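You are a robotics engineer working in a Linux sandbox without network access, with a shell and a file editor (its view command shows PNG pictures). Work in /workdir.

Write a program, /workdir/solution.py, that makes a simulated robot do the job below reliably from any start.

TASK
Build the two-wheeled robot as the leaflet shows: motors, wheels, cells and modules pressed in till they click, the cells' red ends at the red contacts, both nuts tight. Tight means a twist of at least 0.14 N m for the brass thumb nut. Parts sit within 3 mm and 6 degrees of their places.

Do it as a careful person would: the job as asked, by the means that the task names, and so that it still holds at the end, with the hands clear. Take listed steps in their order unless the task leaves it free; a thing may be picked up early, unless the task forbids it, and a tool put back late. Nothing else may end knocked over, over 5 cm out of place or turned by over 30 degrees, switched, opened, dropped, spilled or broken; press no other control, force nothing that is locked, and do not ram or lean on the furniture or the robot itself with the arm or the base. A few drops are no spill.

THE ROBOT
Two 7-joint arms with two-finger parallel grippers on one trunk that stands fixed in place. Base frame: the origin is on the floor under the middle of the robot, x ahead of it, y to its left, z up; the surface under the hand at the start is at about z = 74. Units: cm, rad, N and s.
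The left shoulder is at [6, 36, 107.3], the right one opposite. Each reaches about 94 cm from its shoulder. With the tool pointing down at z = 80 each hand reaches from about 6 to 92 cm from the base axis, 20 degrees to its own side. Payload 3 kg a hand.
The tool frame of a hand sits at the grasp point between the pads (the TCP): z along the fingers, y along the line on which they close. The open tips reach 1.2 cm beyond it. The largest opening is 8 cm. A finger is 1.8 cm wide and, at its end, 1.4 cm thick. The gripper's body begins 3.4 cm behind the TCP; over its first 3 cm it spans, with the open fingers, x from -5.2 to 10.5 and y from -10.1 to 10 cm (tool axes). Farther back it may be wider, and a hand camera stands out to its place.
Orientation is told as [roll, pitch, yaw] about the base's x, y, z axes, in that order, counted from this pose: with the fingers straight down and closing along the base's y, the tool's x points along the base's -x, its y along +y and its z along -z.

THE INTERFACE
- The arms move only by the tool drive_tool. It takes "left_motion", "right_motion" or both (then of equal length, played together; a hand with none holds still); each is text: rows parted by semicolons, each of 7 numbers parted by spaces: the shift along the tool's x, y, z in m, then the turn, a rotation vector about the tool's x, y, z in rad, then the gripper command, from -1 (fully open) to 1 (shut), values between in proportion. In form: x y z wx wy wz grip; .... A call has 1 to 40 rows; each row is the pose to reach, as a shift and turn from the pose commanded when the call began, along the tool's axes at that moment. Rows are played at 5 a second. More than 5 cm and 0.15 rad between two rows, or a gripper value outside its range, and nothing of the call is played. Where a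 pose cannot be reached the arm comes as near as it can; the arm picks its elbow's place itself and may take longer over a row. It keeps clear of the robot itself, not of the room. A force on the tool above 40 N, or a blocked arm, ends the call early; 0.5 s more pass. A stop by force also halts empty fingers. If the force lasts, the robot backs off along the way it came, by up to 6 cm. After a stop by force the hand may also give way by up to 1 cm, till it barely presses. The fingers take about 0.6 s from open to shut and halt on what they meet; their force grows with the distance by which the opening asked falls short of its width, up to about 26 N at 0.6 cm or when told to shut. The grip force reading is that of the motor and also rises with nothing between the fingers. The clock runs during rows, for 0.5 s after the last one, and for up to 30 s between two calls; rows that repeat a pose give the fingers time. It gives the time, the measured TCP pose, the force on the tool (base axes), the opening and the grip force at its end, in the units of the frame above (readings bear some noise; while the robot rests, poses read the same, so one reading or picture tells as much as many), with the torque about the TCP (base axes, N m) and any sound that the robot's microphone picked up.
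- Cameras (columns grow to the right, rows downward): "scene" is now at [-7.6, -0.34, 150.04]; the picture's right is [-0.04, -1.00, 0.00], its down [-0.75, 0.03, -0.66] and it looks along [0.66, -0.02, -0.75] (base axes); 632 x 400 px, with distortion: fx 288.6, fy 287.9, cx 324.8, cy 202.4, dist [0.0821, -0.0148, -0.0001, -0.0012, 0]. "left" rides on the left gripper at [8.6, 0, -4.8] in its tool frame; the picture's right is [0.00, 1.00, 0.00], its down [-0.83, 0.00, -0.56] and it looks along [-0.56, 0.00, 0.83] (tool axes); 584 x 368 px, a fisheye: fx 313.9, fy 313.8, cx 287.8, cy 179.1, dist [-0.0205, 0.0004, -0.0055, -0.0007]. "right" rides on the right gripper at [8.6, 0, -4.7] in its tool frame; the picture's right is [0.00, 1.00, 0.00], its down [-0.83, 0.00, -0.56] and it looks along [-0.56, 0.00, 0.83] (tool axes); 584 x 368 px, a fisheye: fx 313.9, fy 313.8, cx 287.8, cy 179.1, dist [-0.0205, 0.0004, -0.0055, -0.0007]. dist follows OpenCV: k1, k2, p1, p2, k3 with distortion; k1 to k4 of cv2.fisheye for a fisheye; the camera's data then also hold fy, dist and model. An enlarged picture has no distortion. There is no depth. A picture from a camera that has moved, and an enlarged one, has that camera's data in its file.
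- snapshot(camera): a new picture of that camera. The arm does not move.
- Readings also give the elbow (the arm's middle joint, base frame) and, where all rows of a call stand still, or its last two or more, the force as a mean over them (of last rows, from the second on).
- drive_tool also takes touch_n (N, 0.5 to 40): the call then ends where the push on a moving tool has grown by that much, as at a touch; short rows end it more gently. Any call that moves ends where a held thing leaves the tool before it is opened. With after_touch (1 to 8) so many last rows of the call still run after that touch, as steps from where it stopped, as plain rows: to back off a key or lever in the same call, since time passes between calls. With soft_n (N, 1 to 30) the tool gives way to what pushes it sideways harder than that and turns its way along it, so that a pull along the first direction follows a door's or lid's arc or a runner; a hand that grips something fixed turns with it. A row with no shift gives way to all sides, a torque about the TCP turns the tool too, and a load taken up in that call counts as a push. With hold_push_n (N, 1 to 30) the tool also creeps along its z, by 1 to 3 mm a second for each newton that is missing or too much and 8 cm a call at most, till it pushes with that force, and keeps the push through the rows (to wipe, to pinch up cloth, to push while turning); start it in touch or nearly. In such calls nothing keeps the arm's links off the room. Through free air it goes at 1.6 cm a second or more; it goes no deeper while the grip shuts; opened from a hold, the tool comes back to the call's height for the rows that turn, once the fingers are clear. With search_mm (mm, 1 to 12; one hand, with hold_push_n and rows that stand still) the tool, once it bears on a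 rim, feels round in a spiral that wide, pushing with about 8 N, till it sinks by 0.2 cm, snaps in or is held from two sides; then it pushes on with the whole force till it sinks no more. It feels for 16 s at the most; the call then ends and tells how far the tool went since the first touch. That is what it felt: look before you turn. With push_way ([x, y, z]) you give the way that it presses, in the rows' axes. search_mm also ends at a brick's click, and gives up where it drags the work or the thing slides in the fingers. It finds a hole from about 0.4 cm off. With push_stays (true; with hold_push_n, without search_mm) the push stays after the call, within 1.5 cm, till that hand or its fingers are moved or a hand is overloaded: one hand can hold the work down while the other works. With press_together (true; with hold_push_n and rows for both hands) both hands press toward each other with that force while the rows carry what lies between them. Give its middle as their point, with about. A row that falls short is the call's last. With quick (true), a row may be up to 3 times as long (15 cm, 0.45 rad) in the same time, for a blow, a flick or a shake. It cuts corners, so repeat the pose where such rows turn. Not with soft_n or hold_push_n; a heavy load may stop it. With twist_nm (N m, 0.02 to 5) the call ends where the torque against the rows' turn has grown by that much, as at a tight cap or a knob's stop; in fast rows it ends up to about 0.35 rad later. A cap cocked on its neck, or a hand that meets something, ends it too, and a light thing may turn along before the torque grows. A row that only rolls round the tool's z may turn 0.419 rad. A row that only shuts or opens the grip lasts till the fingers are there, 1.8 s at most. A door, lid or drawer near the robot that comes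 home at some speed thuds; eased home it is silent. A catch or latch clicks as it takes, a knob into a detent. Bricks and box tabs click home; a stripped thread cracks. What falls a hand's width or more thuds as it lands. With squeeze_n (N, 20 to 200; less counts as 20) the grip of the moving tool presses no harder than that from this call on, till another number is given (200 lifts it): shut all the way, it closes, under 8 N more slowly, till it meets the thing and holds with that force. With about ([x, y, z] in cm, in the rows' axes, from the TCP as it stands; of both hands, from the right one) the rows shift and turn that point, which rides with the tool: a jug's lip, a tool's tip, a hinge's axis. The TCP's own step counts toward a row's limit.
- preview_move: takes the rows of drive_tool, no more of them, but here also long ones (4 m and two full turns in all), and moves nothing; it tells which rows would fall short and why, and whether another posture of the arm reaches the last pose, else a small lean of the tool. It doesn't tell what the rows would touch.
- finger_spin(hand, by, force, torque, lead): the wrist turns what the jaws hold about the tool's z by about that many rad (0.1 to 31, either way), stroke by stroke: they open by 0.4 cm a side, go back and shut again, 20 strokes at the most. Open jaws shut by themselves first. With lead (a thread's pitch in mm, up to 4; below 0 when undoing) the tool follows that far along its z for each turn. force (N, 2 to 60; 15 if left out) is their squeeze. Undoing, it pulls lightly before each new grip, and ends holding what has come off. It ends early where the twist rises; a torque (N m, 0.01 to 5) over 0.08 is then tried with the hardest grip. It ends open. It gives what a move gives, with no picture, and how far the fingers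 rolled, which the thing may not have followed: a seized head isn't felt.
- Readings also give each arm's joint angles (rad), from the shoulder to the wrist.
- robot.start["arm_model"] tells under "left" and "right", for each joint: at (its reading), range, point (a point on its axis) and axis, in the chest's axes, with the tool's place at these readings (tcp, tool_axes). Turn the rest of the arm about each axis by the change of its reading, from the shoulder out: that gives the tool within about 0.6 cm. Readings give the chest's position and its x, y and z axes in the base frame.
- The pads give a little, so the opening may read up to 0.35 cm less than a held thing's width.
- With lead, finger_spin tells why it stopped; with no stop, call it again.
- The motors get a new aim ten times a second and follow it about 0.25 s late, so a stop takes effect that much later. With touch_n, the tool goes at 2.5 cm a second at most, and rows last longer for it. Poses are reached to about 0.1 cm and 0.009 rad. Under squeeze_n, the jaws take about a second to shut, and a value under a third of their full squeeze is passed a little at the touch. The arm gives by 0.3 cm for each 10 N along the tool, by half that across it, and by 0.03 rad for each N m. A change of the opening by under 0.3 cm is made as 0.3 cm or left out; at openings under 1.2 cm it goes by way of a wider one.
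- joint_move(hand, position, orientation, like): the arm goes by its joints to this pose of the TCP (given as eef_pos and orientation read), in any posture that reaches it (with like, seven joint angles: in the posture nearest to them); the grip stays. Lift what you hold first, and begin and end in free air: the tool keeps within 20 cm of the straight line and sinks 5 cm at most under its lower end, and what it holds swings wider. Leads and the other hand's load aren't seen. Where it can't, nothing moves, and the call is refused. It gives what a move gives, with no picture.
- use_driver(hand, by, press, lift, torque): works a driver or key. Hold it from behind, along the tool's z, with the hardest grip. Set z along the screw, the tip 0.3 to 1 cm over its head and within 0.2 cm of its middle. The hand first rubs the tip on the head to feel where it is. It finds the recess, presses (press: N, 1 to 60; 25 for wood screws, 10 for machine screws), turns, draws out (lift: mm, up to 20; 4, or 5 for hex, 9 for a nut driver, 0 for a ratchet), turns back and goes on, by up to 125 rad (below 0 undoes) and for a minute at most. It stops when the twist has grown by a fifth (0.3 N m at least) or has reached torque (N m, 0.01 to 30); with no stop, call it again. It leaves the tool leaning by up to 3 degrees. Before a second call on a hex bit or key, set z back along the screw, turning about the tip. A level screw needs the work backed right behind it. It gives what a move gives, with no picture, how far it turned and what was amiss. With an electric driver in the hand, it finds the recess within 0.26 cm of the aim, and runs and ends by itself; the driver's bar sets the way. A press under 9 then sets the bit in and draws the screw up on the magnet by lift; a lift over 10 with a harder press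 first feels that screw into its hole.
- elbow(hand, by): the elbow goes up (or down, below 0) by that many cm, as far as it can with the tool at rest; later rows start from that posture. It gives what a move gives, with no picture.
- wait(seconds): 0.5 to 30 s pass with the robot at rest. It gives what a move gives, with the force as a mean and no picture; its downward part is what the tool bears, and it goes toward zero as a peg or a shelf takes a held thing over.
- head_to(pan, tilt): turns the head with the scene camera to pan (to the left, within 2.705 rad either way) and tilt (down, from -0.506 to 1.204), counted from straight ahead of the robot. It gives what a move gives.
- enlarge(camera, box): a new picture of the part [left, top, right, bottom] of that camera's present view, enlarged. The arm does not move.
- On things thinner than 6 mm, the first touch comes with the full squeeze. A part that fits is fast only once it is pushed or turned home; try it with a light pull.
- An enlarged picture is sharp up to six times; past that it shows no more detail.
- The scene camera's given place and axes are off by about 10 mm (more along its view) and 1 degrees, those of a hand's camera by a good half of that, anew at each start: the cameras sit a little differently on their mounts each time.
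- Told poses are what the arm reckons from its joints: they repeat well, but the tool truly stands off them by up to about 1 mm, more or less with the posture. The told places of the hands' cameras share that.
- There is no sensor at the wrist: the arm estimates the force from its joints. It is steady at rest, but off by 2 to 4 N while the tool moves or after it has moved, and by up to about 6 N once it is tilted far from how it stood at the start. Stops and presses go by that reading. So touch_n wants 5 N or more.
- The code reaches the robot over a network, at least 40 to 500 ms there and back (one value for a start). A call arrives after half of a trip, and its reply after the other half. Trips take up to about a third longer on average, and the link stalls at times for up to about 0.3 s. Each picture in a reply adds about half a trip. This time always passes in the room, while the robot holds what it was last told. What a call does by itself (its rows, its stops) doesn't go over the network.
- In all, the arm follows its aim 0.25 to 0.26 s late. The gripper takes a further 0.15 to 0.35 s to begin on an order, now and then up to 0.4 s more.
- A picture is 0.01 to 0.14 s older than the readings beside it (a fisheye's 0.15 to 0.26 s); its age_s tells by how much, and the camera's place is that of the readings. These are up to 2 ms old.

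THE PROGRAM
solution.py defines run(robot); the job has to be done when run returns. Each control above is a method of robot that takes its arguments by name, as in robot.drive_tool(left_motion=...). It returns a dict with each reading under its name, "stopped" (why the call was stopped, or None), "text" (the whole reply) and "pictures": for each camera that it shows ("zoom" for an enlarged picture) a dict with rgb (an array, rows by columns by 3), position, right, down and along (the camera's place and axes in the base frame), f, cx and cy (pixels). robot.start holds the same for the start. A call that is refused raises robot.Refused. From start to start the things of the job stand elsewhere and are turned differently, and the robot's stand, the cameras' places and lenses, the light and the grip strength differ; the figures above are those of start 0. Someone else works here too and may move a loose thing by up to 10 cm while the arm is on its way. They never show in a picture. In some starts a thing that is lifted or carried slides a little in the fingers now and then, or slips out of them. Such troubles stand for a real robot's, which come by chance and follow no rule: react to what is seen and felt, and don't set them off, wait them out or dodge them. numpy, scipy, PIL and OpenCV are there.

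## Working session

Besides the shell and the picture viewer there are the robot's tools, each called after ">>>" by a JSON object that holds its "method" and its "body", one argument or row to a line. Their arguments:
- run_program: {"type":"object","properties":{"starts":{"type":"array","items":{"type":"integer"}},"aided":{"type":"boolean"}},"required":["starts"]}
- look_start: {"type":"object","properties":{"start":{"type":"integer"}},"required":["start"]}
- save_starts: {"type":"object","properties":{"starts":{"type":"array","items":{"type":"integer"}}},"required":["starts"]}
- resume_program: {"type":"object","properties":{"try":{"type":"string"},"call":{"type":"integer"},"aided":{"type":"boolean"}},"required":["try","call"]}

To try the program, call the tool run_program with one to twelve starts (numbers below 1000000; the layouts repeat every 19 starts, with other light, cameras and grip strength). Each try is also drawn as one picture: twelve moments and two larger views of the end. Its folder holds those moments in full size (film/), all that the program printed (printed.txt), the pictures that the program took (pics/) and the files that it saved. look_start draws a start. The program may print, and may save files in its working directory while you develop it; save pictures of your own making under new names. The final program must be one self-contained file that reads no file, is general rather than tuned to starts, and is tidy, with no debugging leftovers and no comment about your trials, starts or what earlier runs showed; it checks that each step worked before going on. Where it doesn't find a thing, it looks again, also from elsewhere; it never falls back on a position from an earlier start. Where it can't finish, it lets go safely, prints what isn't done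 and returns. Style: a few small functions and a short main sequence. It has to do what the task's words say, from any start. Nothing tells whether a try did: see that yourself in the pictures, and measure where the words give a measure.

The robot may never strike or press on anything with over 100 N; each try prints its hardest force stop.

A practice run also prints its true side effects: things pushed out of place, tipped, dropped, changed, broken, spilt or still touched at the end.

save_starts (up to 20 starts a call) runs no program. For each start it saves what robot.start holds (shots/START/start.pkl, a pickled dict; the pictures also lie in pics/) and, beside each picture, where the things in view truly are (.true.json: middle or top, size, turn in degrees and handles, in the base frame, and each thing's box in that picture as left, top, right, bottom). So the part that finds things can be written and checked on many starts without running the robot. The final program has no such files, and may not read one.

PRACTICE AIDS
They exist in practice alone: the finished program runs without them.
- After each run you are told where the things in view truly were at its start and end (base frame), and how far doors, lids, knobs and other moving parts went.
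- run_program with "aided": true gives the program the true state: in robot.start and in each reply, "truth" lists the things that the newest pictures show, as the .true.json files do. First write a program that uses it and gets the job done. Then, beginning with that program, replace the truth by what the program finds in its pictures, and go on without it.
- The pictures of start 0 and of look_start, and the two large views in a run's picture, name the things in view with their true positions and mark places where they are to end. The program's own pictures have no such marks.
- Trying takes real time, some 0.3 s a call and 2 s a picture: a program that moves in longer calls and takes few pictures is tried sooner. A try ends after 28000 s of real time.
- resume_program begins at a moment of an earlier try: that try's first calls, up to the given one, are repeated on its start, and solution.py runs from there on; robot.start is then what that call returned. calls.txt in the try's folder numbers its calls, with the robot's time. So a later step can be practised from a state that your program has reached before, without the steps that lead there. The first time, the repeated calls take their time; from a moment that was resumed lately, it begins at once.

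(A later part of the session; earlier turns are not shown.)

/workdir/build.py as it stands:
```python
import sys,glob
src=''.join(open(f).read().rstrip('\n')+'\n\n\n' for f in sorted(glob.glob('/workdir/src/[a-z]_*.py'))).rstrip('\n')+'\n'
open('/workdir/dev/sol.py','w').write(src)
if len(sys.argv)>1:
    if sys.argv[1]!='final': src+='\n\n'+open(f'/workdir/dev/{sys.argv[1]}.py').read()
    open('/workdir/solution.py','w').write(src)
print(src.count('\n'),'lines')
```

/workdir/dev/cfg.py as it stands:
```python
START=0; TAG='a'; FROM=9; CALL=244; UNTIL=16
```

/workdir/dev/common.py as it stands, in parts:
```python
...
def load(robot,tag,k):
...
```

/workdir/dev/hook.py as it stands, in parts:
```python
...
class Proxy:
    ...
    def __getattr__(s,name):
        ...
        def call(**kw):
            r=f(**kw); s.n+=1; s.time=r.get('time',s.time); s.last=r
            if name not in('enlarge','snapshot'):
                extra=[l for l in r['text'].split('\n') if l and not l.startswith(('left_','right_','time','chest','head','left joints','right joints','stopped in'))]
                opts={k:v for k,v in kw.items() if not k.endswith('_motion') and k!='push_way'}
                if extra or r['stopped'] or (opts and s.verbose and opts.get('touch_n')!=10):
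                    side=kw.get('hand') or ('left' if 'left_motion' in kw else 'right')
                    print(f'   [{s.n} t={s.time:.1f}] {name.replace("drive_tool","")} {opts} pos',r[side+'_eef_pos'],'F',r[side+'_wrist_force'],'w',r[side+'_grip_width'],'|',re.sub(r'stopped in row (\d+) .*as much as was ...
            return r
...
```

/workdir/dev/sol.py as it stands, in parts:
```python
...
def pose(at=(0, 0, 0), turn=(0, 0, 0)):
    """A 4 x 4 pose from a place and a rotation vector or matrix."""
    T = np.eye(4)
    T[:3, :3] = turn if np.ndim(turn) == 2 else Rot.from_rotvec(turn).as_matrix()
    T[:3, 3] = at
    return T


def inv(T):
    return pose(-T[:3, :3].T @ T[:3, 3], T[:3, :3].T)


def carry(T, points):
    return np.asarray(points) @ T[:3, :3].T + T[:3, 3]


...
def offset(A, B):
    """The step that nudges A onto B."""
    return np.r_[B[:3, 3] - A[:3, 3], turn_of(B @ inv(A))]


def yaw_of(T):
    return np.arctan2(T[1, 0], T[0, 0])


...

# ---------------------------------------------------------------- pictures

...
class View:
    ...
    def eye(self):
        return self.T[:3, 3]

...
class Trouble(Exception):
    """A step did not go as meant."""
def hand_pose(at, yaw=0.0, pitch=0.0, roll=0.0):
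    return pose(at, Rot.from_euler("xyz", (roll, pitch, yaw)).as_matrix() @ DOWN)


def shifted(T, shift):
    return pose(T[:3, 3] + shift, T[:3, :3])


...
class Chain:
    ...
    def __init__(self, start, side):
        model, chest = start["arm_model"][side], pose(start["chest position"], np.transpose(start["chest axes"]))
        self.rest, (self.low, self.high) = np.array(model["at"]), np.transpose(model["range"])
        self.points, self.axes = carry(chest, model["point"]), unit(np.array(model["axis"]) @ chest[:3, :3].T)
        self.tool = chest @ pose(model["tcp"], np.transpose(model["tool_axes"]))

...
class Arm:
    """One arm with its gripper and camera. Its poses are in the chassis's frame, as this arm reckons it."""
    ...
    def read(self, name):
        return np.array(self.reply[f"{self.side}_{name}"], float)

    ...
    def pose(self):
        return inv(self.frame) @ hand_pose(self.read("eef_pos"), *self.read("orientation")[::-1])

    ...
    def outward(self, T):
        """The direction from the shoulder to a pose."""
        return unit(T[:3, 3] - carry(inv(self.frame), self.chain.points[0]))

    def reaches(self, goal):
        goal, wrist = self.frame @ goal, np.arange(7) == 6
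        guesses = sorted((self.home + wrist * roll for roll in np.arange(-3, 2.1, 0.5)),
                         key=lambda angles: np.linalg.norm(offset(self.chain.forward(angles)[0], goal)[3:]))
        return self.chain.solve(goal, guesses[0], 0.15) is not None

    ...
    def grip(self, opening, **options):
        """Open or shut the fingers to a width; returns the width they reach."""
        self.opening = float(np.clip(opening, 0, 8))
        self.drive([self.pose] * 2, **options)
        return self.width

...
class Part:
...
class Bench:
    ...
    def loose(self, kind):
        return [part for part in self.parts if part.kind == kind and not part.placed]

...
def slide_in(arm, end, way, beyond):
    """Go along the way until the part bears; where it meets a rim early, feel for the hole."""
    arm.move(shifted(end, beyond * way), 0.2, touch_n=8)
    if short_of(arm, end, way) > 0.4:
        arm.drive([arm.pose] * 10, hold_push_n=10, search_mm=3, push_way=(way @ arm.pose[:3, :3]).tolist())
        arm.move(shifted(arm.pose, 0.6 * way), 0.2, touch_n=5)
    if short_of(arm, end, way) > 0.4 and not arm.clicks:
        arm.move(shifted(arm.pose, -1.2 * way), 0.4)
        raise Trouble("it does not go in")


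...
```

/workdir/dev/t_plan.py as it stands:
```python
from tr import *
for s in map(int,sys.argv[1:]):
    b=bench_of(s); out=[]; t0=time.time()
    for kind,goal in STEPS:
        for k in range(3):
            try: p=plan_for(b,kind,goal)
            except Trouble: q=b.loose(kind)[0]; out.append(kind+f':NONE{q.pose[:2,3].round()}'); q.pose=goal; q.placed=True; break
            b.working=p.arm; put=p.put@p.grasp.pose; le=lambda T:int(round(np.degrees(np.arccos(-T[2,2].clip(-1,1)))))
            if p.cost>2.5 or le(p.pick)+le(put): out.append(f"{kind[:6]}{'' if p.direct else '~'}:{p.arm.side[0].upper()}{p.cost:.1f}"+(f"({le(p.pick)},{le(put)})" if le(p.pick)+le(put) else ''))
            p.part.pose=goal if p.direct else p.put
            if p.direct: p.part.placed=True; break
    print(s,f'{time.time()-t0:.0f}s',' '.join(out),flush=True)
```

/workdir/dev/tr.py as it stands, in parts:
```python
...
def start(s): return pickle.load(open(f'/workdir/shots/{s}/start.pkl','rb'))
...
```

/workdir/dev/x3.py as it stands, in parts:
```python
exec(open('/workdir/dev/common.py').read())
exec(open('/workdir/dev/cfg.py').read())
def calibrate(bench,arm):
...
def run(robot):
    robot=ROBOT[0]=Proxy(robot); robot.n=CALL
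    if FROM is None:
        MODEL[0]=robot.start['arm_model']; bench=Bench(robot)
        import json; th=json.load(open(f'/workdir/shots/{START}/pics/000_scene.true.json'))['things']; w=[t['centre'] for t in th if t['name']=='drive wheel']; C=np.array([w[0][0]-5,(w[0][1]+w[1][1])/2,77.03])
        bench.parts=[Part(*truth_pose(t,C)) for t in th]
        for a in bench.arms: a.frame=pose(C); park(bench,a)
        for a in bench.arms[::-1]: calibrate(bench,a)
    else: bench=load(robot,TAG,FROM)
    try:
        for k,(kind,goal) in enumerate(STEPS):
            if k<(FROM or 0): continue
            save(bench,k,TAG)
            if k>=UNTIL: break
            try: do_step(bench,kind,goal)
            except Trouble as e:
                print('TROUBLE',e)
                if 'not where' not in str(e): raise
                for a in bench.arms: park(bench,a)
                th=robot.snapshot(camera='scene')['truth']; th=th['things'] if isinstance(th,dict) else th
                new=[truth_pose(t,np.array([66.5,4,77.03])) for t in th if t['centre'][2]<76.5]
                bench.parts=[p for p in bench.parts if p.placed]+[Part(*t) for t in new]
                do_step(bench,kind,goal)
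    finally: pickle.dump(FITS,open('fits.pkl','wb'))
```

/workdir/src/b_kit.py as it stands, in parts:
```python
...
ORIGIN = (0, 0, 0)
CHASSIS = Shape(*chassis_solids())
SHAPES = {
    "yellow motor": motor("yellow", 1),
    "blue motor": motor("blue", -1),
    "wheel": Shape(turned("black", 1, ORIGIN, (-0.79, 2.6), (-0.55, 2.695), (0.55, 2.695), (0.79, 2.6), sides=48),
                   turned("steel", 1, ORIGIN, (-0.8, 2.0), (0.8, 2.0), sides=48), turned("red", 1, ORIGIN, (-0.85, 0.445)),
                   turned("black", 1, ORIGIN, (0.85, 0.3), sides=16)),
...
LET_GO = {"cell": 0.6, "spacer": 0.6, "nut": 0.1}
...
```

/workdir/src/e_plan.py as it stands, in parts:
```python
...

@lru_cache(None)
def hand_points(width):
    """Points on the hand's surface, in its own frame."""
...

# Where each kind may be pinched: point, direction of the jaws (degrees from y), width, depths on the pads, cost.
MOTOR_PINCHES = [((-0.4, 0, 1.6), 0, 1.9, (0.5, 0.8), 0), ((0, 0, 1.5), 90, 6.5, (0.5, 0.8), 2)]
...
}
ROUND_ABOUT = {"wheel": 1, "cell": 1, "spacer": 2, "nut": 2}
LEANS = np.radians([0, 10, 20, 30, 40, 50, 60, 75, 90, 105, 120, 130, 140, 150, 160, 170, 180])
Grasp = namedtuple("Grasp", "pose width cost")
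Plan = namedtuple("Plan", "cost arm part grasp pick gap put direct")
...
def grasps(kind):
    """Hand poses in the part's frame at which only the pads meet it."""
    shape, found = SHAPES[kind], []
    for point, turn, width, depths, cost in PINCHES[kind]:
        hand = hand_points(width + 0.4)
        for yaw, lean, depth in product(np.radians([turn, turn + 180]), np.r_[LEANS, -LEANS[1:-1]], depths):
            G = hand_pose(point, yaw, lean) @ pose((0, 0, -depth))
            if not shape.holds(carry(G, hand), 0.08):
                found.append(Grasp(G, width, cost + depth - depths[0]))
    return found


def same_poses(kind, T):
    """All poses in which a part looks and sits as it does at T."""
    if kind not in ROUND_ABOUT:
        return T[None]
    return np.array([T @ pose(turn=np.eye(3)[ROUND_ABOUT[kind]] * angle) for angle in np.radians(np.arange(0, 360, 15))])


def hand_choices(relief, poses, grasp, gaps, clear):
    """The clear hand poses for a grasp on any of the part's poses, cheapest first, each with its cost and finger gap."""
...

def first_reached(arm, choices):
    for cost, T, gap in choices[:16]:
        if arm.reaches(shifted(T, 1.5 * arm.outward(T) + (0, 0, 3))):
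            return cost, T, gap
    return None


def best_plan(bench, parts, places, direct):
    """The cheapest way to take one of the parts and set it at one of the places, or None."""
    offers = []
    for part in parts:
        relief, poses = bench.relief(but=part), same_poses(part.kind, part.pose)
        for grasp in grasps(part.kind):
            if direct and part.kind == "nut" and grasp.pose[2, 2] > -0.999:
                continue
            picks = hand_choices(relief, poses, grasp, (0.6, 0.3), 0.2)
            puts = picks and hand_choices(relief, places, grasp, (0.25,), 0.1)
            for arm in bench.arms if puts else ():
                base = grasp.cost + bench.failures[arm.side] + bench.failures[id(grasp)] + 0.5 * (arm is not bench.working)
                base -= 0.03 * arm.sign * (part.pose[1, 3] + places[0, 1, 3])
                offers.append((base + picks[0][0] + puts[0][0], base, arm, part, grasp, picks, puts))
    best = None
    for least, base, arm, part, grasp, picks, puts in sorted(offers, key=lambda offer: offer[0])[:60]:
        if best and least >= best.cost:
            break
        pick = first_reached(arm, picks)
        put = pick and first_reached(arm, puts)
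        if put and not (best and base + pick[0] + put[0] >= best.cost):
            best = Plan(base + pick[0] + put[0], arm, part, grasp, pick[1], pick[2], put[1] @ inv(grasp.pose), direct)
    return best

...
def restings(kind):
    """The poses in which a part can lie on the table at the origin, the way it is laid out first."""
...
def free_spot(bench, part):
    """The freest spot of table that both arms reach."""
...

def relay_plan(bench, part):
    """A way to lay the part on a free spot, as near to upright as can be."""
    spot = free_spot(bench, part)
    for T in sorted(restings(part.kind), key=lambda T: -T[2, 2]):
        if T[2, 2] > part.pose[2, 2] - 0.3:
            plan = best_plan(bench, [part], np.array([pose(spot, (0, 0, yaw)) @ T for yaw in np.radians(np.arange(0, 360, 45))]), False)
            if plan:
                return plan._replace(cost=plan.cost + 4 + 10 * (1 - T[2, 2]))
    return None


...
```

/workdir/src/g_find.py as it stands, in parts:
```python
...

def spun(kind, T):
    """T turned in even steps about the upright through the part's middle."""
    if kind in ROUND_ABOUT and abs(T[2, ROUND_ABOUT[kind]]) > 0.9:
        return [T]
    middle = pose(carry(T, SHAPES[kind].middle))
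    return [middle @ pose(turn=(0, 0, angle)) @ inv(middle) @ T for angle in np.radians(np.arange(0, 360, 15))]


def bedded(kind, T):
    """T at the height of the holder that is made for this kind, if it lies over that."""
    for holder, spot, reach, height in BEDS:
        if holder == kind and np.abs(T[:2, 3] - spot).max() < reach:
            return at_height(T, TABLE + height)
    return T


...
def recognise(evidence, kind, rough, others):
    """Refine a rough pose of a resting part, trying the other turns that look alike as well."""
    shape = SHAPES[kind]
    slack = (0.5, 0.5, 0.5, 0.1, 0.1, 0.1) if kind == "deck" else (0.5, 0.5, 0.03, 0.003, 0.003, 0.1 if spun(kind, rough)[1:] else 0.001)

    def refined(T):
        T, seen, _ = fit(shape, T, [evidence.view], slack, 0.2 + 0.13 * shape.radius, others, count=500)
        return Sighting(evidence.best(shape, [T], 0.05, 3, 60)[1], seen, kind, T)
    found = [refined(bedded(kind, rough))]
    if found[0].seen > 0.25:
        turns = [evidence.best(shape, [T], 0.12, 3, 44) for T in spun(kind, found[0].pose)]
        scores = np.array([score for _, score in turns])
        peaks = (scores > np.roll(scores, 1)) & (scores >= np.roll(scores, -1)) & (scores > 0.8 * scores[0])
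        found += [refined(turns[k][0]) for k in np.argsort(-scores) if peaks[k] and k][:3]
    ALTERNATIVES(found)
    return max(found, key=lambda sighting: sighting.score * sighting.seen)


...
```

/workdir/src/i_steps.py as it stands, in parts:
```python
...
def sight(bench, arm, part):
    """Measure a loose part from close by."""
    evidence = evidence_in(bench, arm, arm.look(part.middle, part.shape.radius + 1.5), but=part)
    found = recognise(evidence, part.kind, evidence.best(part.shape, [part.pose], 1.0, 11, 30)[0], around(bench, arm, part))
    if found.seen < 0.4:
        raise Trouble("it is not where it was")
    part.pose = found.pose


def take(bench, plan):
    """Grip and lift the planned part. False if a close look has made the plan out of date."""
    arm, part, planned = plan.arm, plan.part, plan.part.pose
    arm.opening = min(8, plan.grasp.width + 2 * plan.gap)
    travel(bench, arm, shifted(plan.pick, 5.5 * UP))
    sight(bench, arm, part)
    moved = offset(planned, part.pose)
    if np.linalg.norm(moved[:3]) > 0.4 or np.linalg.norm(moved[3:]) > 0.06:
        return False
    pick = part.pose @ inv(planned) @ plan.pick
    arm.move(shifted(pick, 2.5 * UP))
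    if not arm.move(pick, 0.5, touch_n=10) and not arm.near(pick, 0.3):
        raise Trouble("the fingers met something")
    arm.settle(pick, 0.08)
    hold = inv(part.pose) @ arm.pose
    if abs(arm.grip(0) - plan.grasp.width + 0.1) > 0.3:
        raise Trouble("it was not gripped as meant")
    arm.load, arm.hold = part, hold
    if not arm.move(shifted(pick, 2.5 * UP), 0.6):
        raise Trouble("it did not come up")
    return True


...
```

View /workdir/v/a.png

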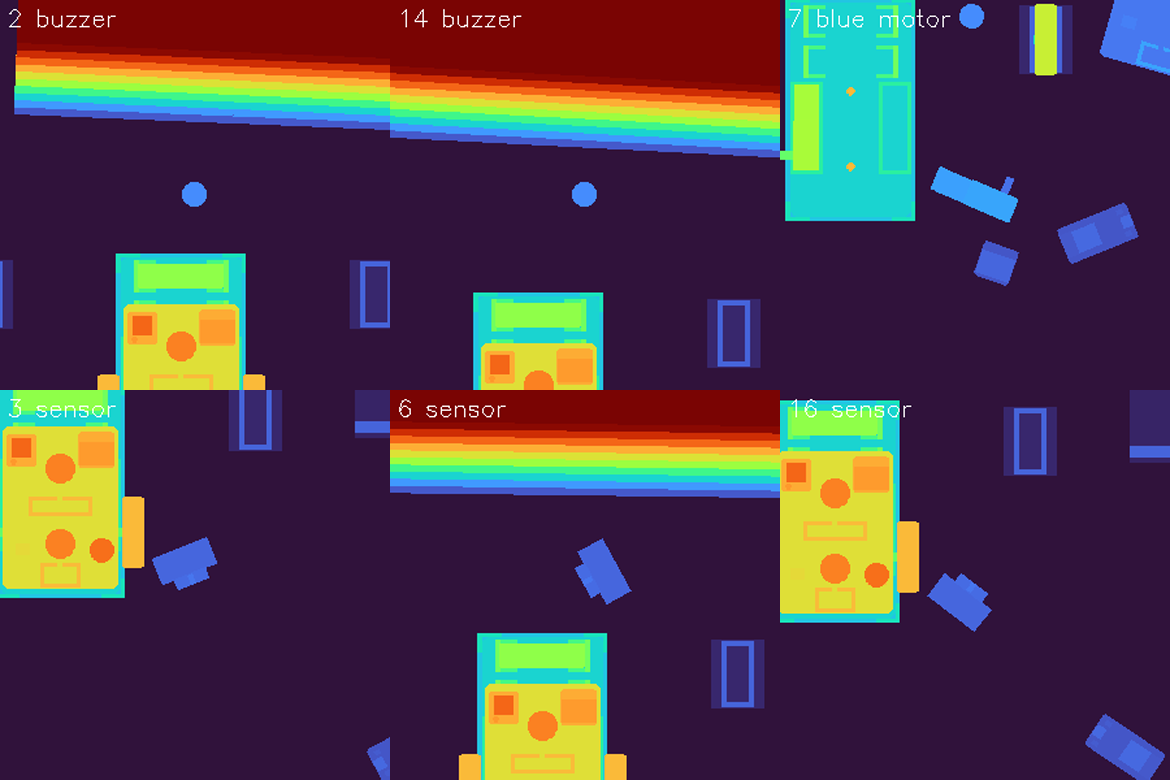

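```bash
cd /workdir; python - <<'E'
s=open('src/e_plan.py').read()
a=s.index('# Where each kind may be pinched'); b=s.index('ROUND_ABOUT = ')
s=s[:a]+'''# Where each kind may be pinched: point, direction of the jaws, width, depths on the pads, cost.
ALONG_X, ALONG_Y, ALONG_Z = (0, 0, 90), (0, 0, 0), (90, 0, 0)
MOTOR_PINCHES = [((-0.4, 0, 1.6), ALONG_Y, 1.9, (0.5, 0.8), 0), ((0, 0, 1.5), ALONG_X, 6.5, (0.5, 0.8), 2),
                 ((0.2, 0, 1.8), ALONG_Y, 1.9, (0.9,), 4), ((-0.4, 0, 1.1), ALONG_Z, 2.2, (0.7,), 4)]
PINCHES = {
    "yellow motor": MOTOR_PINCHES,
    "blue motor": MOTOR_PINCHES,
    "wheel": [((0, -0.3, 0), ALONG_X, 5.39, (0.65, 0.85), 0)],
    "cell": [((0, 0, 0.4), ALONG_Y, 6.5, (0.8, 0.95), 0), ((0, 0, 0), ALONG_X, 1.82, (0.5, 0.8), 1)],
    "spacer": [((0, 0, 2.3), ALONG_Y, 1.4, (0.5, 0.8), 0)],
    "deck": [((0, 0, 0.45), ALONG_X, 1.42, (0.9,), 0), ((0, 0, 0.45), ALONG_Y, 4.82, (0.9,), 0.5)],
    "nut": [((0, 0, 1.2), ALONG_Y, 2.2, (0.9,), 0), ((0, 0, 1.15), ALONG_Y, 2.2, (0.6,), 4)],
    "screen": [((0, 0, 0.88), jaws, 2.7, (0.6, 0.8), 0) for jaws in (ALONG_X, ALONG_Y)],
    "driver": [((0, 0, 0.88), ALONG_Y, 2.2, (0.6, 0.8), 0), ((0, 0, 0.88), ALONG_X, 2.4, (0.6, 0.8), 0)],
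    "buzzer": [((0, 0, 1.3), (0, 0, turn), 1.8, (0.6, 0.85), 0) for turn in range(0, 180, 20)],
    "sensor": [((0.47, 0, z), ALONG_Y, 4.5, (0.3, 0.6, 0.9), 0) for z in (1.9, 2.4)]
    + [((-0.05, 0, 2.2), ALONG_X, 1.2, (0.6, 0.85), 1), ((0.4, 0, 1.45), ALONG_Z, 2.9, (0.6, 0.85), 2)],
    "controller": [((0, 0, 0.88), ALONG_Y, 5.6, (0.6, 0.8), 0), ((0, 0, 0.88), ALONG_X, 2.8, (0.6, 0.8), 0)],
}
'''+s[b:]
s=s.replace('''LEANS = np.radians([0, 10, 20, 30, 40, 50, 60, 75, 90, 105, 120, 130, 140, 150, 160, 170, 180])
''','')
s=s.replace('''    for point, turn, width, depths, cost in PINCHES[kind]:
        hand = hand_points(width + 0.4)
        for yaw, lean, depth in product(np.radians([turn, turn + 180]), np.r_[LEANS, -LEANS[1:-1]], depths):
            G = hand_pose(point, yaw, lean) @ pose((0, 0, -depth))
''','''    for point, jaws, width, depths, cost in PINCHES[kind]:
        hand = hand_points(width + 0.4)
        for yaw, lean, depth in product((0, np.pi), np.radians(range(0, 360, 10)), depths):
            G = pose(point, np.radians(jaws)) @ hand_pose(ORIGIN, yaw, lean) @ pose((0, 0, -depth))
''')
a=s.index('def first_reached'); b=s.index('@lru_cache(None)\ndef restings')
s=s[:a]+'''def first_reached(arm, choices):
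    for cost, T, gap in choices[:16]:
        if arm.reaches(shifted(T, 1.5 * arm.outward(T) + (0, 0, 3))):
            return cost, T, gap
    return None


def best_plan(bench, part, poses, places, direct=False, gaps=(0.6, 0.3)):
    """The cheapest way to take the part as if it lay at one of the poses and set it at one of the places, or None."""
    relief, offers, best = bench.relief(but=part), [], None
    for grasp in grasps(part.kind):
        if direct and (grasp.cost >= 4 or part.kind == "nut" and grasp.pose[2, 2] > -0.999):
            continue
        picks = hand_choices(relief, poses, grasp, gaps, 0.2)
        puts = picks and hand_choices(relief, places, grasp, (0.25,), 0.1)
        for arm in bench.arms if puts else ():
            base = grasp.cost + bench.failures[arm.side] + bench.failures[id(grasp)] + 0.5 * (arm is not bench.working)
            base -= 0.03 * arm.sign * (poses[0, 1, 3] + places[0, 1, 3])
            offers.append((base + picks[0][0] + puts[0][0], base, arm, grasp, picks, puts))
    for least, base, arm, grasp, picks, puts in sorted(offers, key=lambda offer: offer[0])[:100]:
        if best and least >= best.cost:
            break
        pick = first_reached(arm, picks)
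        put = pick and first_reached(arm, puts)
        if put and not (best and base + pick[0] + put[0] >= best.cost):
            best = Plan(base + pick[0] + put[0], arm, part, grasp, pick[1], pick[2], put[1] @ inv(grasp.pose), direct)
    return best


'''+s[b:]
a=s.index('def relay_plan')
s=s[:a]+'''def spun(kind, T, degrees=range(0, 360, 15)):
    """T turned about the upright through the part's middle."""
    if kind in ROUND_ABOUT and abs(T[2, ROUND_ABOUT[kind]]) > 0.9:
        return T[None]
    middle = pose(carry(T, SHAPES[kind].middle))
    return np.array([middle @ pose(turn=(0, 0, angle)) @ inv(middle) @ T for angle in np.radians(degrees)])


def relay_plan(bench, part):
    """A way to lay the part on a free spot, as near to upright as can be; if it is hemmed in, with the jaws askew."""
    kind, spot = part.kind, free_spot(bench, part)
    ways = [spun(kind, shifted(T, spot), range(0, 360, 45)) for T in sorted(restings(kind), key=lambda T: -T[2, 2])]
    askew = np.concatenate([same_poses(kind, T) for T in spun(kind, part.pose, (-28, -14, 14, 28))])
    for extra, poses, gaps in ((4, same_poses(kind, part.pose), (0.6, 0.3)), (20, askew, (1.1,))):
        for places in ways:
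            upright = places[0, 2, 2]
            if upright > part.pose[2, 2] - 0.3 and best_plan(bench, part, poses, places, gaps=gaps):
                promising = [T for T in places if upright < 0.9 and best_plan(bench, part, same_poses(kind, T), ways[0])]
                plan = (promising and best_plan(bench, part, poses, np.array(promising), gaps=gaps)) or best_plan(bench, part, poses, places, gaps=gaps)
                return plan._replace(cost=plan.cost + extra + 10 * (1 - upright))
    return None


def plan_for(bench, kind, goal):
    """Straight to the goal if that can be done well, else by way of a free spot where the part is gripped anew."""
    parts, places = bench.loose(kind), same_poses(kind, shifted(goal, (0, 0, LET_GO.get(kind, 0))))
    plans = [best_plan(bench, part, same_poses(kind, part.pose), places, direct=True) for part in parts]
    if not any(plan and plan.cost < 5 for plan in plans):
        plans += [relay_plan(bench, part) for part in parts]
    if not any(plans):
        raise Trouble("no hand finds room to take it" if parts else "it was not found")
    return min(filter(None, plans), key=lambda plan: plan.cost)
'''
open('src/e_plan.py','w').write(s)
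s=open('src/g_find.py').read()
a=s.index('def spun'); b=s.index('def bedded')
s=s[:a]+s[b:]
s=s.replace('0.1 if spun(kind, rough)[1:] else 0.001','0.1 if len(spun(kind, rough)) > 1 else 0.001')
open('src/g_find.py','w').write(s)
s=open('src/i_steps.py').read()
s=s.replace('evidence.best(part.shape, [part.pose], 1.0, 11, 30)[0]','evidence.best(part.shape, spun(part.kind, part.pose, range(-30, 31, 10)), 1.0, 11, 30)[0]')
s=s.replace('''    if abs(arm.grip(0) - plan.grasp.width + 0.1) > 0.3:''','''    if not -0.4 < arm.grip(0) - plan.grasp.width < 0.25 + (plan.gap > 1):''')
open('src/i_steps.py','w').write(s)
E
python build.py; cd dev; export OMP_NUM_THREADS=1; (python t_plan.py 0 1 2 3 4 5 6 7 8 9 > /tmp/p1.txt 2>&1 &  python t_plan.py 10 11 12 13 14 15 16 17 18 > /tmp/p2.txt 2>&1; wait); cat /tmp/p1.txt /tmp/p2.txt | sed 's/wheel:[LR]1.[36](10,10) //'
```

```text
1426 lines
0 20s spacer:L3.7(20,20) sensor~:R12.2(30,60)
1 11s screen~:L4.0 sensor~:L14.0 sensor~:L10.9(30,60)
2 26s spacer:L1.6(10,10) nut~:L5.2(10,10) nut~:L5.6(20,20) buzzer~:R6.0(10,10) sensor~:R15.8 sensor~:R10.9(30,60)
3 15s blue m~:R6.9 nut~:L4.6(10,10) screen:R2.2(10,10) buzzer~:R5.5(10,10) sensor~:R20.2(30,30) sensor~:L11.1(30,60)
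4 7s yellow:L3.1(20,20) sensor~:R10.2(30,60)
5 8s spacer:R6.8(20,20) sensor~:L11.4(30,60)
6 21s buzzer:R5.9(10,10) sensor~:L34.5(10,10) sensor~:R11.3(30,60)
7 18s blue m~:L10.0(10,10) spacer:L1.5(10,10) nut~:L4.3(10,10) buzzer~:R4.0 sensor~:R13.0 sensor~:R10.9(30,60)
8 22s cell:L0.8(15,0) nut~:L4.5(10,10) buzzer~:R8.6(20,20) sensor~:L11.2(30,60)
9 26s yellow~:L6.0 blue m~:R5.9 cell:R3.7(15,0) nut~:L7.7(30,30) buzzer~:R5.8(10,10) sensor~:R10.7(30,60)
10 9s blue m~:L6.4 buzzer~:R8.7(30,30) sensor~:R11.3(30,60)
11 8s screen~:R4.5 driver:R1.7(10,10) buzzer~:L8.6(30,30) sensor~:R10.8(30,60)
12 11s nut~:L4.6(10,10) screen:R2.3(10,10) buzzer:R5.0(20,20) sensor~:R16.9(20,20) sensor~:L11.0(30,60)
13 7s screen~:R4.1 sensor~:R10.5(30,60)
14 13s cell~:L5.1 nut~:L5.4(10,10) buzzer~:R7.1(20,20) sensor~:R12.7 sensor~:R10.5(30,60)
15 6s sensor~:R11.0(30,60)
16 10s buzzer~:R5.1(10,10) sensor~:R18.3(20,20) sensor~:R10.9(30,60)
17 8s yellow:L4.1(10,10) sensor~:R14.4 sensor~:R10.5(30,60)
18 10s buzzer~:R5.2(10,10) sensor~:R14.8(10,10) sensor~:R10.4(30,60)
```

```bash
cd /workdir; ls runs/015_start2/pics | sed -n '7,14p' | tr '\n' ' '; head -8 runs/015_start2/calls.txt | cut -c1-120; cat > dev/d1.py <<'E'
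import sys,pickle,re,time,traceback,builtins
np.set_printoptions(precision=2,suppress=True,linewidth=200)
exec(open('/workdir/dev/cfg.py').read())
LOGF=open('log.txt','w'); LOOKS=[]; R=[None]; B=[None]
def NOTE(*a): builtins.print(f'[{R[0].n} {R[0].time:.0f}s]',*a,file=LOGF,flush=True)
def print(*a): NOTE('PRINT',*a); builtins.print(f'[{R[0].n} {R[0].time:.0f}s]',*a)
def LOG(f,whole):
    if f.seen>0.3: NOTE('   cand',f.kind,carry(f.pose,SHAPES[f.kind].middle),f'up {f.pose[2,2]:.2f} seen {f.seen:.2f} q {f.score/SHAPES[f.kind].radius**2:.2f} whole {whole:.2f}')
def ALTERNATIVES(found):
    if len(found)>1: NOTE('   alt',found[0].kind,[(round(np.degrees(yaw_of(f.pose))),round(float(f.score),1),round(float(f.seen),2)) for f in found])
def FOUND(b,f): pass
def lean(T): return round(np.degrees(np.arccos(-T[2,2].clip(-1,1))))
def PLANNED(b,p): NOTE('plan',p.part.kind,p.part.middle,p.arm.side,f'cost {p.cost:.1f}','direct' if p.direct else 'relay','w',p.grasp.width,'gap',p.gap,'leans',lean(p.pick),lean(p.put@p.grasp.pose))
class Proxy:
    def __init__(s,robot,n):
        s._r=robot; s.start=robot.start; s.Refused=robot.Refused; s.n=n; s.time=robot.start['time']; s.last=robot.start
    def __getattr__(s,name):
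        if name.startswith('_'): raise AttributeError(name)
        f=getattr(s._r,name)
        def call(**kw):
            s.n+=1; r=f(**kw); s.time=r.get('time',s.time); s.last=r
            if name not in('enlarge','snapshot','head_to'):
                extra=[l for l in r['text'].split('\n') if l and not l.startswith(('left_','right_','time','chest','head','left joints','right joints','stopped'))]
                opts={k:v for k,v in kw.items() if not k.endswith('_motion') and k not in('push_way','like')}
                if extra or r['stopped'] or (opts and opts.get('touch_n')!=10):
                    side=kw.get('hand') or ('left' if 'left_motion' in kw else 'right')
                    NOTE(f'     {name.replace("drive_tool","")} {opts} pos',r[side+'_eef_pos'],'F',r[side+'_wrist_force'],'w',r[side+'_grip_width'],'|',re.sub(r'stopped in row (\d+) .*as much as was asked.*',r'touch\1',r['stopped'] or '')[:300],'|',' / '.join(extra)[:400])
            return r
        return call
_look=Arm.look
def look(self,point,radius):
    v=_look(self,point,radius); th=R[0].last.get('truth'); th=th.get('things') if isinstance(th,dict) else th
    LOOKS.append(dict(call=R[0].n,by=sys._getframe(1).f_code.co_name,side=self.side,T=v.T,f=v.f,c=v.centre,white=self.white.copy(),hand=self.pose,width=self.width,frame=self.frame,truth=th,leaflet=B[0].leaflet,point=np.array(point),parts=[(p.kind,p.pose,p.placed) for p in B[0].parts],load=self.load and (self.load.kind,self.hold)))
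    return v
Arm.look=look
_fit=fit; NAMES={id(v):k for k,v in SHAPES.items()}; NAMES[id(CHASSIS)]='chassis'; FITS=[]
def fit(shape,guess,views,slack,reach=0.4,others=(),axes=np.eye(3),count=900):
    T,seen,F=_fit(shape,guess,views,slack,reach,others,axes,count); n=NAMES.get(id(shape),'x')
    FITS.append(dict(name=n,T=T,guess=guess,seen=seen,call=R[0].n))
    if count!=500 and B[0].parts: NOTE(f'     fit {n}',offset(guess,T)*[1,1,1,57,57,57],round(seen,2))
    return T,seen,F
_sight=sight
def sight(bench,arm,part):
    was=part.pose
    try: _sight(bench,arm,part)
    finally: NOTE('  sight',part.kind,offset(was,part.pose)*[1,1,1,57,57,57],round(max([f['seen'] for f in FITS if f['call']==R[0].n]+[0]),2))
KEYS=('frame','mount','white','opening','home','camera','lens'); MODEL=[None]
_do_step=do_step
def do_step(bench,kind,goal):
    k=sum(p.placed for p in bench.parts)
    pickle.dump(dict(arms=[{n:getattr(a,n) for n in KEYS} for a in bench.arms],parts=[(p.kind,p.pose,p.placed) for p in bench.parts],working=bench.working and bench.working.side,leaflet=bench.leaflet,model=MODEL[0],call=R[0].n),open(f'st_{k}.pkl','wb'))
    NOTE(f'STEP {k} {kind} at call {R[0].n}')
    if k>=UNTIL: raise Trouble('until')
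    _do_step(bench,kind,goal)
_Bench=Bench
def Bench(robot):
    if FROM is None: MODEL[0]=robot.start['arm_model']; B[0]=_Bench(robot); return B[0]
    S=STATE; robot.start=dict(robot.start); MODEL[0]=robot.start['arm_model']=S['model']; robot.start['pictures']={s:a['lens'] for s,a in zip(('left','right'),S['arms'])}
    b=B[0]=_Bench(robot); b.leaflet=S['leaflet']
    for a,d in zip(b.arms,S['arms']):
        a.__dict__.update(d)
        if a.side==S['working']: b.working=a
    for kind,T,pl in S['parts']: b.parts.append(Part(kind,T)); b.parts[-1].placed=pl
    return b
if FROM is not None:
    STATE=pickle.load(open(f'/workdir/runs/{FROM[0]}/st_{FROM[1]}.pkl','rb')); survey=lambda b:None
    _do=do_step; SKIP=[FROM[1]]
    def do_step(bench,kind,goal):
        if SKIP[0]: SKIP[0]-=1; return
        _do(bench,kind,goal)
_run=run
def run(robot):
    R[0]=Proxy(robot,STATE['call'] if FROM else 0)
    try: _run(R[0])
    except Exception: NOTE(traceback.format_exc()); raise
    finally: pickle.dump(dict(looks=LOOKS,fits=FITS),open('looks.pkl','wb'))
E
echo "FROM=None; UNTIL=16" > dev/cfg.py; python build.py d1
```

```text
005_zoom.json 005_zoom.png 008_zoom.json 008_zoom.png 011_zoom.json 011_zoom.png 013_zoom.json 013_zoom.png 1 2.7 s drive_tool
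2 5.2 s drive_tool
3 6.6 s head_to
4 6.8 s enlarge
5 11.1 s drive_tool
6 11.3 s enlarge
7 16.3 s drive_tool
8 16.4 s enlarge
1504 lines
```

>>> {"method": "run_program", "body": {
  "starts": [1,2,7,9],
  "aided": true
}}

```text
start 1: the program ran to its end; ended at 1337 s after 574 calls; force stops 1, the hardest at 79 N; side effects: none; picture: runs/016_start1/film.png
truly, at the start (base frame, cm): tall spacer middle [42.9, 23.2, 75.4], turned 43.0 degrees; tall spacer middle [76.2, 0.3, 75.4], turned -68.0 degrees; carrier deck middle [70.5, -26.8, 75.7], turned -84.0 degrees; yellow drive motor middle [49.3, 12.1, 75.1], turned 50.0 degrees; drive wheel middle [66.5, 14.0, 77.0], turned 90.0 degrees; blue drive motor middle [40.3, -7.0, 75.1], turned 69.0 degrees; drive wheel middle [66.5, -16.0, 77.0], turned 90.0 degrees; long battery cell middle [39.9, 11.9, 74.9], turned 2.0 degrees; long battery cell middle [57.3, 23.5, 75.2], turned -90.0 degrees; brass thumb nut middle [73.5, 8.8, 74.8], turned -177.0 degrees; brass thumb nut middle [61.6, 26.1, 74.8], turned -156.0 degrees; buzzer module middle [77.9, -4.5, 74.9], turned -45.0 degrees; main controller module middle [60.3, -41.3, 74.6], turned 28.0 degrees; motor driver module middle [51.5, -32.4, 75.0], turned -118.0 degrees; screen module middle [47.4, -8.7, 74.6], turned 104.0 degrees; distance sensor middle [58.7, 15.0, 74.8], turned -29.0 degrees
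truly, at the end (base frame, cm): tall spacer middle [56.6, -0.9, 78.5], turned -18.0 degrees; tall spacer middle [62.3, -1.0, 78.5], turned -9.0 degrees; carrier deck middle [59.4, -1.0, 80.4], turned -91.0 degrees; yellow drive motor middle [59.6, 2.4, 78.2], turned -90.0 degrees; drive wheel middle [57.5, 4.6, 78.2], turned 176.0 degrees; blue drive motor middle [59.6, -4.4, 78.2], turned -90.0 degrees; drive wheel middle [57.5, -6.5, 78.2], turned 179.0 degrees; long battery cell middle [64.7, -1.0, 78.0], turned -90.0 degrees; long battery cell middle [67.8, -1.0, 78.0], turned -90.0 degrees; brass thumb nut middle [62.4, -1.0, 80.9], turned 173.0 degrees; brass thumb nut middle [56.6, -1.0, 80.9], turned -166.0 degrees; buzzer module middle [56.0, -4.1, 81.0], turned -91.0 degrees; main controller module middle [59.5, -1.0, 80.8], turned -91.0 degrees; motor driver module middle [63.8, 2.0, 81.1], turned -90.0 degrees; screen module middle [63.7, -3.8, 80.8], turned -91.0 degrees; distance sensor middle [54.2, -0.9, 81.6], turned -91.0 degrees
[506 1219s] sensor: the left arm was held up

start 2: the program ran to its end; ended at 1470 s after 718 calls; force stops 0; side effects: none; picture: runs/016_start2/film.png
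truly, at the start (base frame, cm): tall spacer middle [43.5, 25.3, 75.4], turned -129.0 degrees; tall spacer middle [78.9, 4.3, 75.4], turned 114.0 degrees; carrier deck middle [75.5, -25.1, 75.7], turned -95.0 degrees; yellow drive motor middle [54.3, 12.1, 75.1], turned 75.0 degrees; drive wheel middle [71.5, 14.0, 77.0], turned 90.0 degrees; blue drive motor middle [59.5, -14.4, 75.1], turned -163.0 degrees; drive wheel middle [71.5, -16.0, 77.0], turned 90.0 degrees; long battery cell middle [38.9, 12.5, 74.9], turned 116.0 degrees; long battery cell middle [68.0, 22.6, 74.9], turned 129.0 degrees; brass thumb nut middle [63.5, 10.4, 74.8], turned 22.0 degrees; brass thumb nut middle [87.9, 25.4, 74.8], turned -64.0 degrees; buzzer module middle [79.2, -2.0, 74.9], turned 39.0 degrees; main controller module middle [44.3, -30.4, 74.6], turned 150.0 degrees; motor driver module middle [55.9, -29.5, 75.0], turned 179.0 degrees; screen module middle [53.5, -18.7, 74.6], turned -44.0 degrees; distance sensor middle [49.5, -1.2, 74.8], turned 154.0 degrees
truly, at the end (base frame, cm): tall spacer middle [61.6, -1.0, 78.5], turned 172.0 degrees; tall spacer middle [37.8, 19.7, 74.7], turned 166.0 degrees; carrier deck middle [75.5, -25.1, 75.7], turned -95.0 degrees; yellow drive motor middle [64.6, 2.4, 78.2], turned -90.0 degrees; drive wheel middle [62.5, 4.6, 78.2], turned 11.0 degrees; blue drive motor middle [64.6, -4.4, 78.2], turned -90.0 degrees; drive wheel middle [62.5, -6.5, 78.2], turned 177.0 degrees; long battery cell middle [69.7, -1.0, 78.0], turned -90.0 degrees; long battery cell middle [72.8, -1.0, 78.0], turned -90.0 degrees; brass thumb nut middle [63.5, 10.4, 74.8], turned 22.0 degrees; brass thumb nut middle [87.9, 25.4, 74.8], turned -64.0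 degrees; buzzer module middle [79.2, -2.0, 74.9], turned 39.0 degrees; main controller module middle [44.3, -30.4, 74.6], turned 150.0 degrees; motor driver module middle [55.9, -29.5, 75.0], turned 179.0 degrees; screen module middle [53.5, -18.7, 74.6], turned -44.0 degrees; distance sensor middle [49.5, -1.2, 74.8], turned 154.0 degrees
[154 279s] cell: the left arm was held up
[171 312s] cell: the left arm finds no way
[266 475s] spacer: it does not sit in its place
[356 671s] spacer: it does not go in
[434 835s] spacer: it does not go in
[466 903s] spacer: it does not go in
[501 970s] spacer: it does not go in
[531 1052s] spacer: it does not go in
[564 1128s] spacer: it does not go in
[589 1184s] spacer: it does not go in
[621 1250s] spacer: it does not go in
[649 1315s] spacer: it does not go in
[717 1465s] Stopped: the spacer could not be mounted. Not done: spacer, spacer, deck, nut, nut, screen, driver, buzzer, sensor, controller.

start 7: the program ran to its end; ended at 1744 s after 795 calls; force stops 0; side effects: none; picture: runs/016_start7/film.png
truly, at the start (base frame, cm): tall spacer middle [75.2, 5.6, 75.4], turned 24.0 degrees; tall spacer middle [79.1, 5.1, 75.4], turned -58.0 degrees; carrier deck middle [70.2, -26.1, 75.7], turned -106.0 degrees; yellow drive motor middle [44.5, 3.2, 75.1], turned 108.0 degrees; drive wheel middle [66.5, 14.0, 77.0], turned 90.0 degrees; blue drive motor middle [54.6, -10.5, 75.1], turned -23.0 degrees; drive wheel middle [66.5, -16.0, 77.0], turned 90.0 degrees; long battery cell middle [52.7, 23.5, 75.2], turned -90.0 degrees; long battery cell middle [69.9, 31.8, 74.9], turned -149.0 degrees; brass thumb nut middle [72.2, 17.8, 74.8], turned 26.0 degrees; brass thumb nut middle [84.7, 26.7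, 74.8], turned 85.0 degrees; buzzer module middle [68.3, -10.3, 74.9], turned 52.0 degrees; main controller module middle [51.6, -20.0, 74.6], turned -68.0 degrees; motor driver module middle [58.8, -29.2, 75.0], turned -14.0 degrees; screen module middle [49.3, -12.2, 74.6], turned -109.0 degrees; distance sensor middle [53.4, -31.0, 74.8], turned -172.0 degrees
truly, at the end (base frame, cm): tall spacer middle [56.6, -1.0, 78.5], turned -35.0 degrees; tall spacer middle [62.4, -0.9, 78.5], turned 73.0 degrees; carrier deck middle [70.2, -26.1, 75.7], turned -106.0 degrees; yellow drive motor middle [59.6, 2.4, 78.2], turned -90.0 degrees; drive wheel middle [57.5, 4.5, 78.2], turned 1.0 degrees; blue drive motor middle [59.6, -4.4, 78.2], turned -90.0 degrees; drive wheel middle [57.5, -6.6, 78.2], turned 179.0 degrees; long battery cell middle [67.8, -1.0, 78.0], turned -90.0 degrees; long battery cell middle [64.7, -1.0, 78.0], turned -90.0 degrees; brass thumb nut middle [72.2, 17.8, 74.8], turned 26.0 degrees; brass thumb nut middle [84.7, 26.7, 74.8], turned 85.0 degrees; buzzer module middle [68.3, -10.3, 74.9], turned 52.0 degrees; main controller module middle [51.6, -20.0, 74.6], turned -68.0 degrees; motor driver module middle [58.8, -29.2, 75.0], turned -14.0 degrees; screen module middle [49.3, -12.2, 74.6], turned -109.0 degrees; distance sensor middle [53.4, -31.0, 74.8], turned -172.0 degrees
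[144 269s] wheel: the left arm finds no way
[211 377s] cell: it was not gripped as meant
[285 500s] spacer: it does not go in
[322 558s] spacer: it does not sit in its place
[356 630s] spacer: no hand finds room to take it
[396 717s] spacer: no hand finds room to take it
[452 850s] spacer: no hand finds room to take it
[492 939s] spacer: no hand finds room to take it
[545 1061s] spacer: no hand finds room to take it
[614 1266s] spacer: it was not found
[686 1468s] spacer: it was not found
[755 1663s] spacer: it was not found
[794 1740s] Stopped: the spacer could not be mounted. Not done: spacer, deck, nut, nut, screen, driver, buzzer, sensor, controller.

start 9: the program ran to its end; ended at 1375 s after 656 calls; force stops 0; side effects: none; picture: runs/016_start9/film.png
truly, at the start (base frame, cm): tall spacer middle [79.9, 24.5, 75.4], turned 50.0 degrees; tall spacer middle [72.9, 14.0, 75.4], turned 18.0 degrees; carrier deck middle [80.0, -31.5, 75.7], turned -90.0 degrees; yellow drive motor middle [65.1, 8.2, 75.1], turned -178.0 degrees; drive wheel middle [76.5, 9.0, 77.0], turned 90.0 degrees; blue drive motor middle [66.3, -17.5, 75.1], turned -25.0 degrees; drive wheel middle [76.5, -21.0, 77.0], turned 90.0 degrees; long battery cell middle [44.7, 7.0, 74.9], turned 109.0 degrees; long battery cell middle [67.3, 18.5, 75.2], turned -90.0 degrees; brass thumb nut middle [79.1, 2.4, 74.8], turned -145.0 degrees; brass thumb nut middle [78.2, 14.7, 74.8], turned 77.0 degrees; buzzer module middle [82.3, -15.8, 74.9], turned -119.0 degrees; main controller module middle [66.6, -28.5, 74.6], turned 67.0 degrees; motor driver module middle [75.2, -40.5, 75.0], turned -26.0 degrees; screen module middle [59.4, -28.0, 74.6], turned -14.0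 degrees; distance sensor middle [52.7, -35.3, 74.8], turned 128.0 degrees
truly, at the end (base frame, cm): tall spacer middle [66.7, -6.1, 78.5], turned -11.0 degrees; tall spacer middle [72.8, 14.4, 75.4], turned 19.0 degrees; carrier deck middle [80.0, -31.5, 75.7], turned -90.0 degrees; yellow drive motor middle [69.6, -2.6, 78.2], turned -90.0 degrees; drive wheel middle [67.5, -0.5, 78.2], turned 1.0 degrees; blue drive motor middle [69.6, -9.4, 78.2], turned -90.0 degrees; drive wheel middle [67.5, -11.6, 78.2], turned 160.0 degrees; long battery cell middle [74.7, -6.0, 78.0], turned -90.0 degrees; long battery cell middle [77.8, -6.0, 78.0], turned -90.0 degrees; brass thumb nut middle [79.1, 2.4, 74.8], turned -145.0 degrees; brass thumb nut middle [78.2, 14.7, 74.8], turned 77.0 degrees; buzzer module middle [82.3, -15.8, 74.9], turned -119.0 degrees; main controller module middle [66.6, -28.5, 74.6], turned 67.0 degrees; motor driver module middle [75.2, -40.5, 75.0], turned -26.0 degrees; screen module middle [59.4, -28.0, 74.6], turned -14.0 degrees; distance sensor middle [52.7, -35.3, 74.8], turned 128.0 degrees
[58 146s] yellow motor: the left arm was held up
[148 311s] wheel: the left arm finds no way
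[163 341s] wheel: the left arm finds no way
[304 597s] spacer: it does not sit in its place
[398 812s] spacer: it does not go in
[428 873s] spacer: it does not go in
[458 932s] spacer: it does not go in
[489 1003s] spacer: it does not go in
[519 1068s] spacer: it does not go in
[552 1144s] spacer: it does not go in
[585 1218s] spacer: it does not go in
[619 1296s] spacer: it does not go in
[647 1358s] spacer: it does not go in
[655 1370s] Stopped: the spacer could not be mounted. Not done: spacer, spacer, deck, nut, nut, screen, driver, buzzer, sensor, controller.
```

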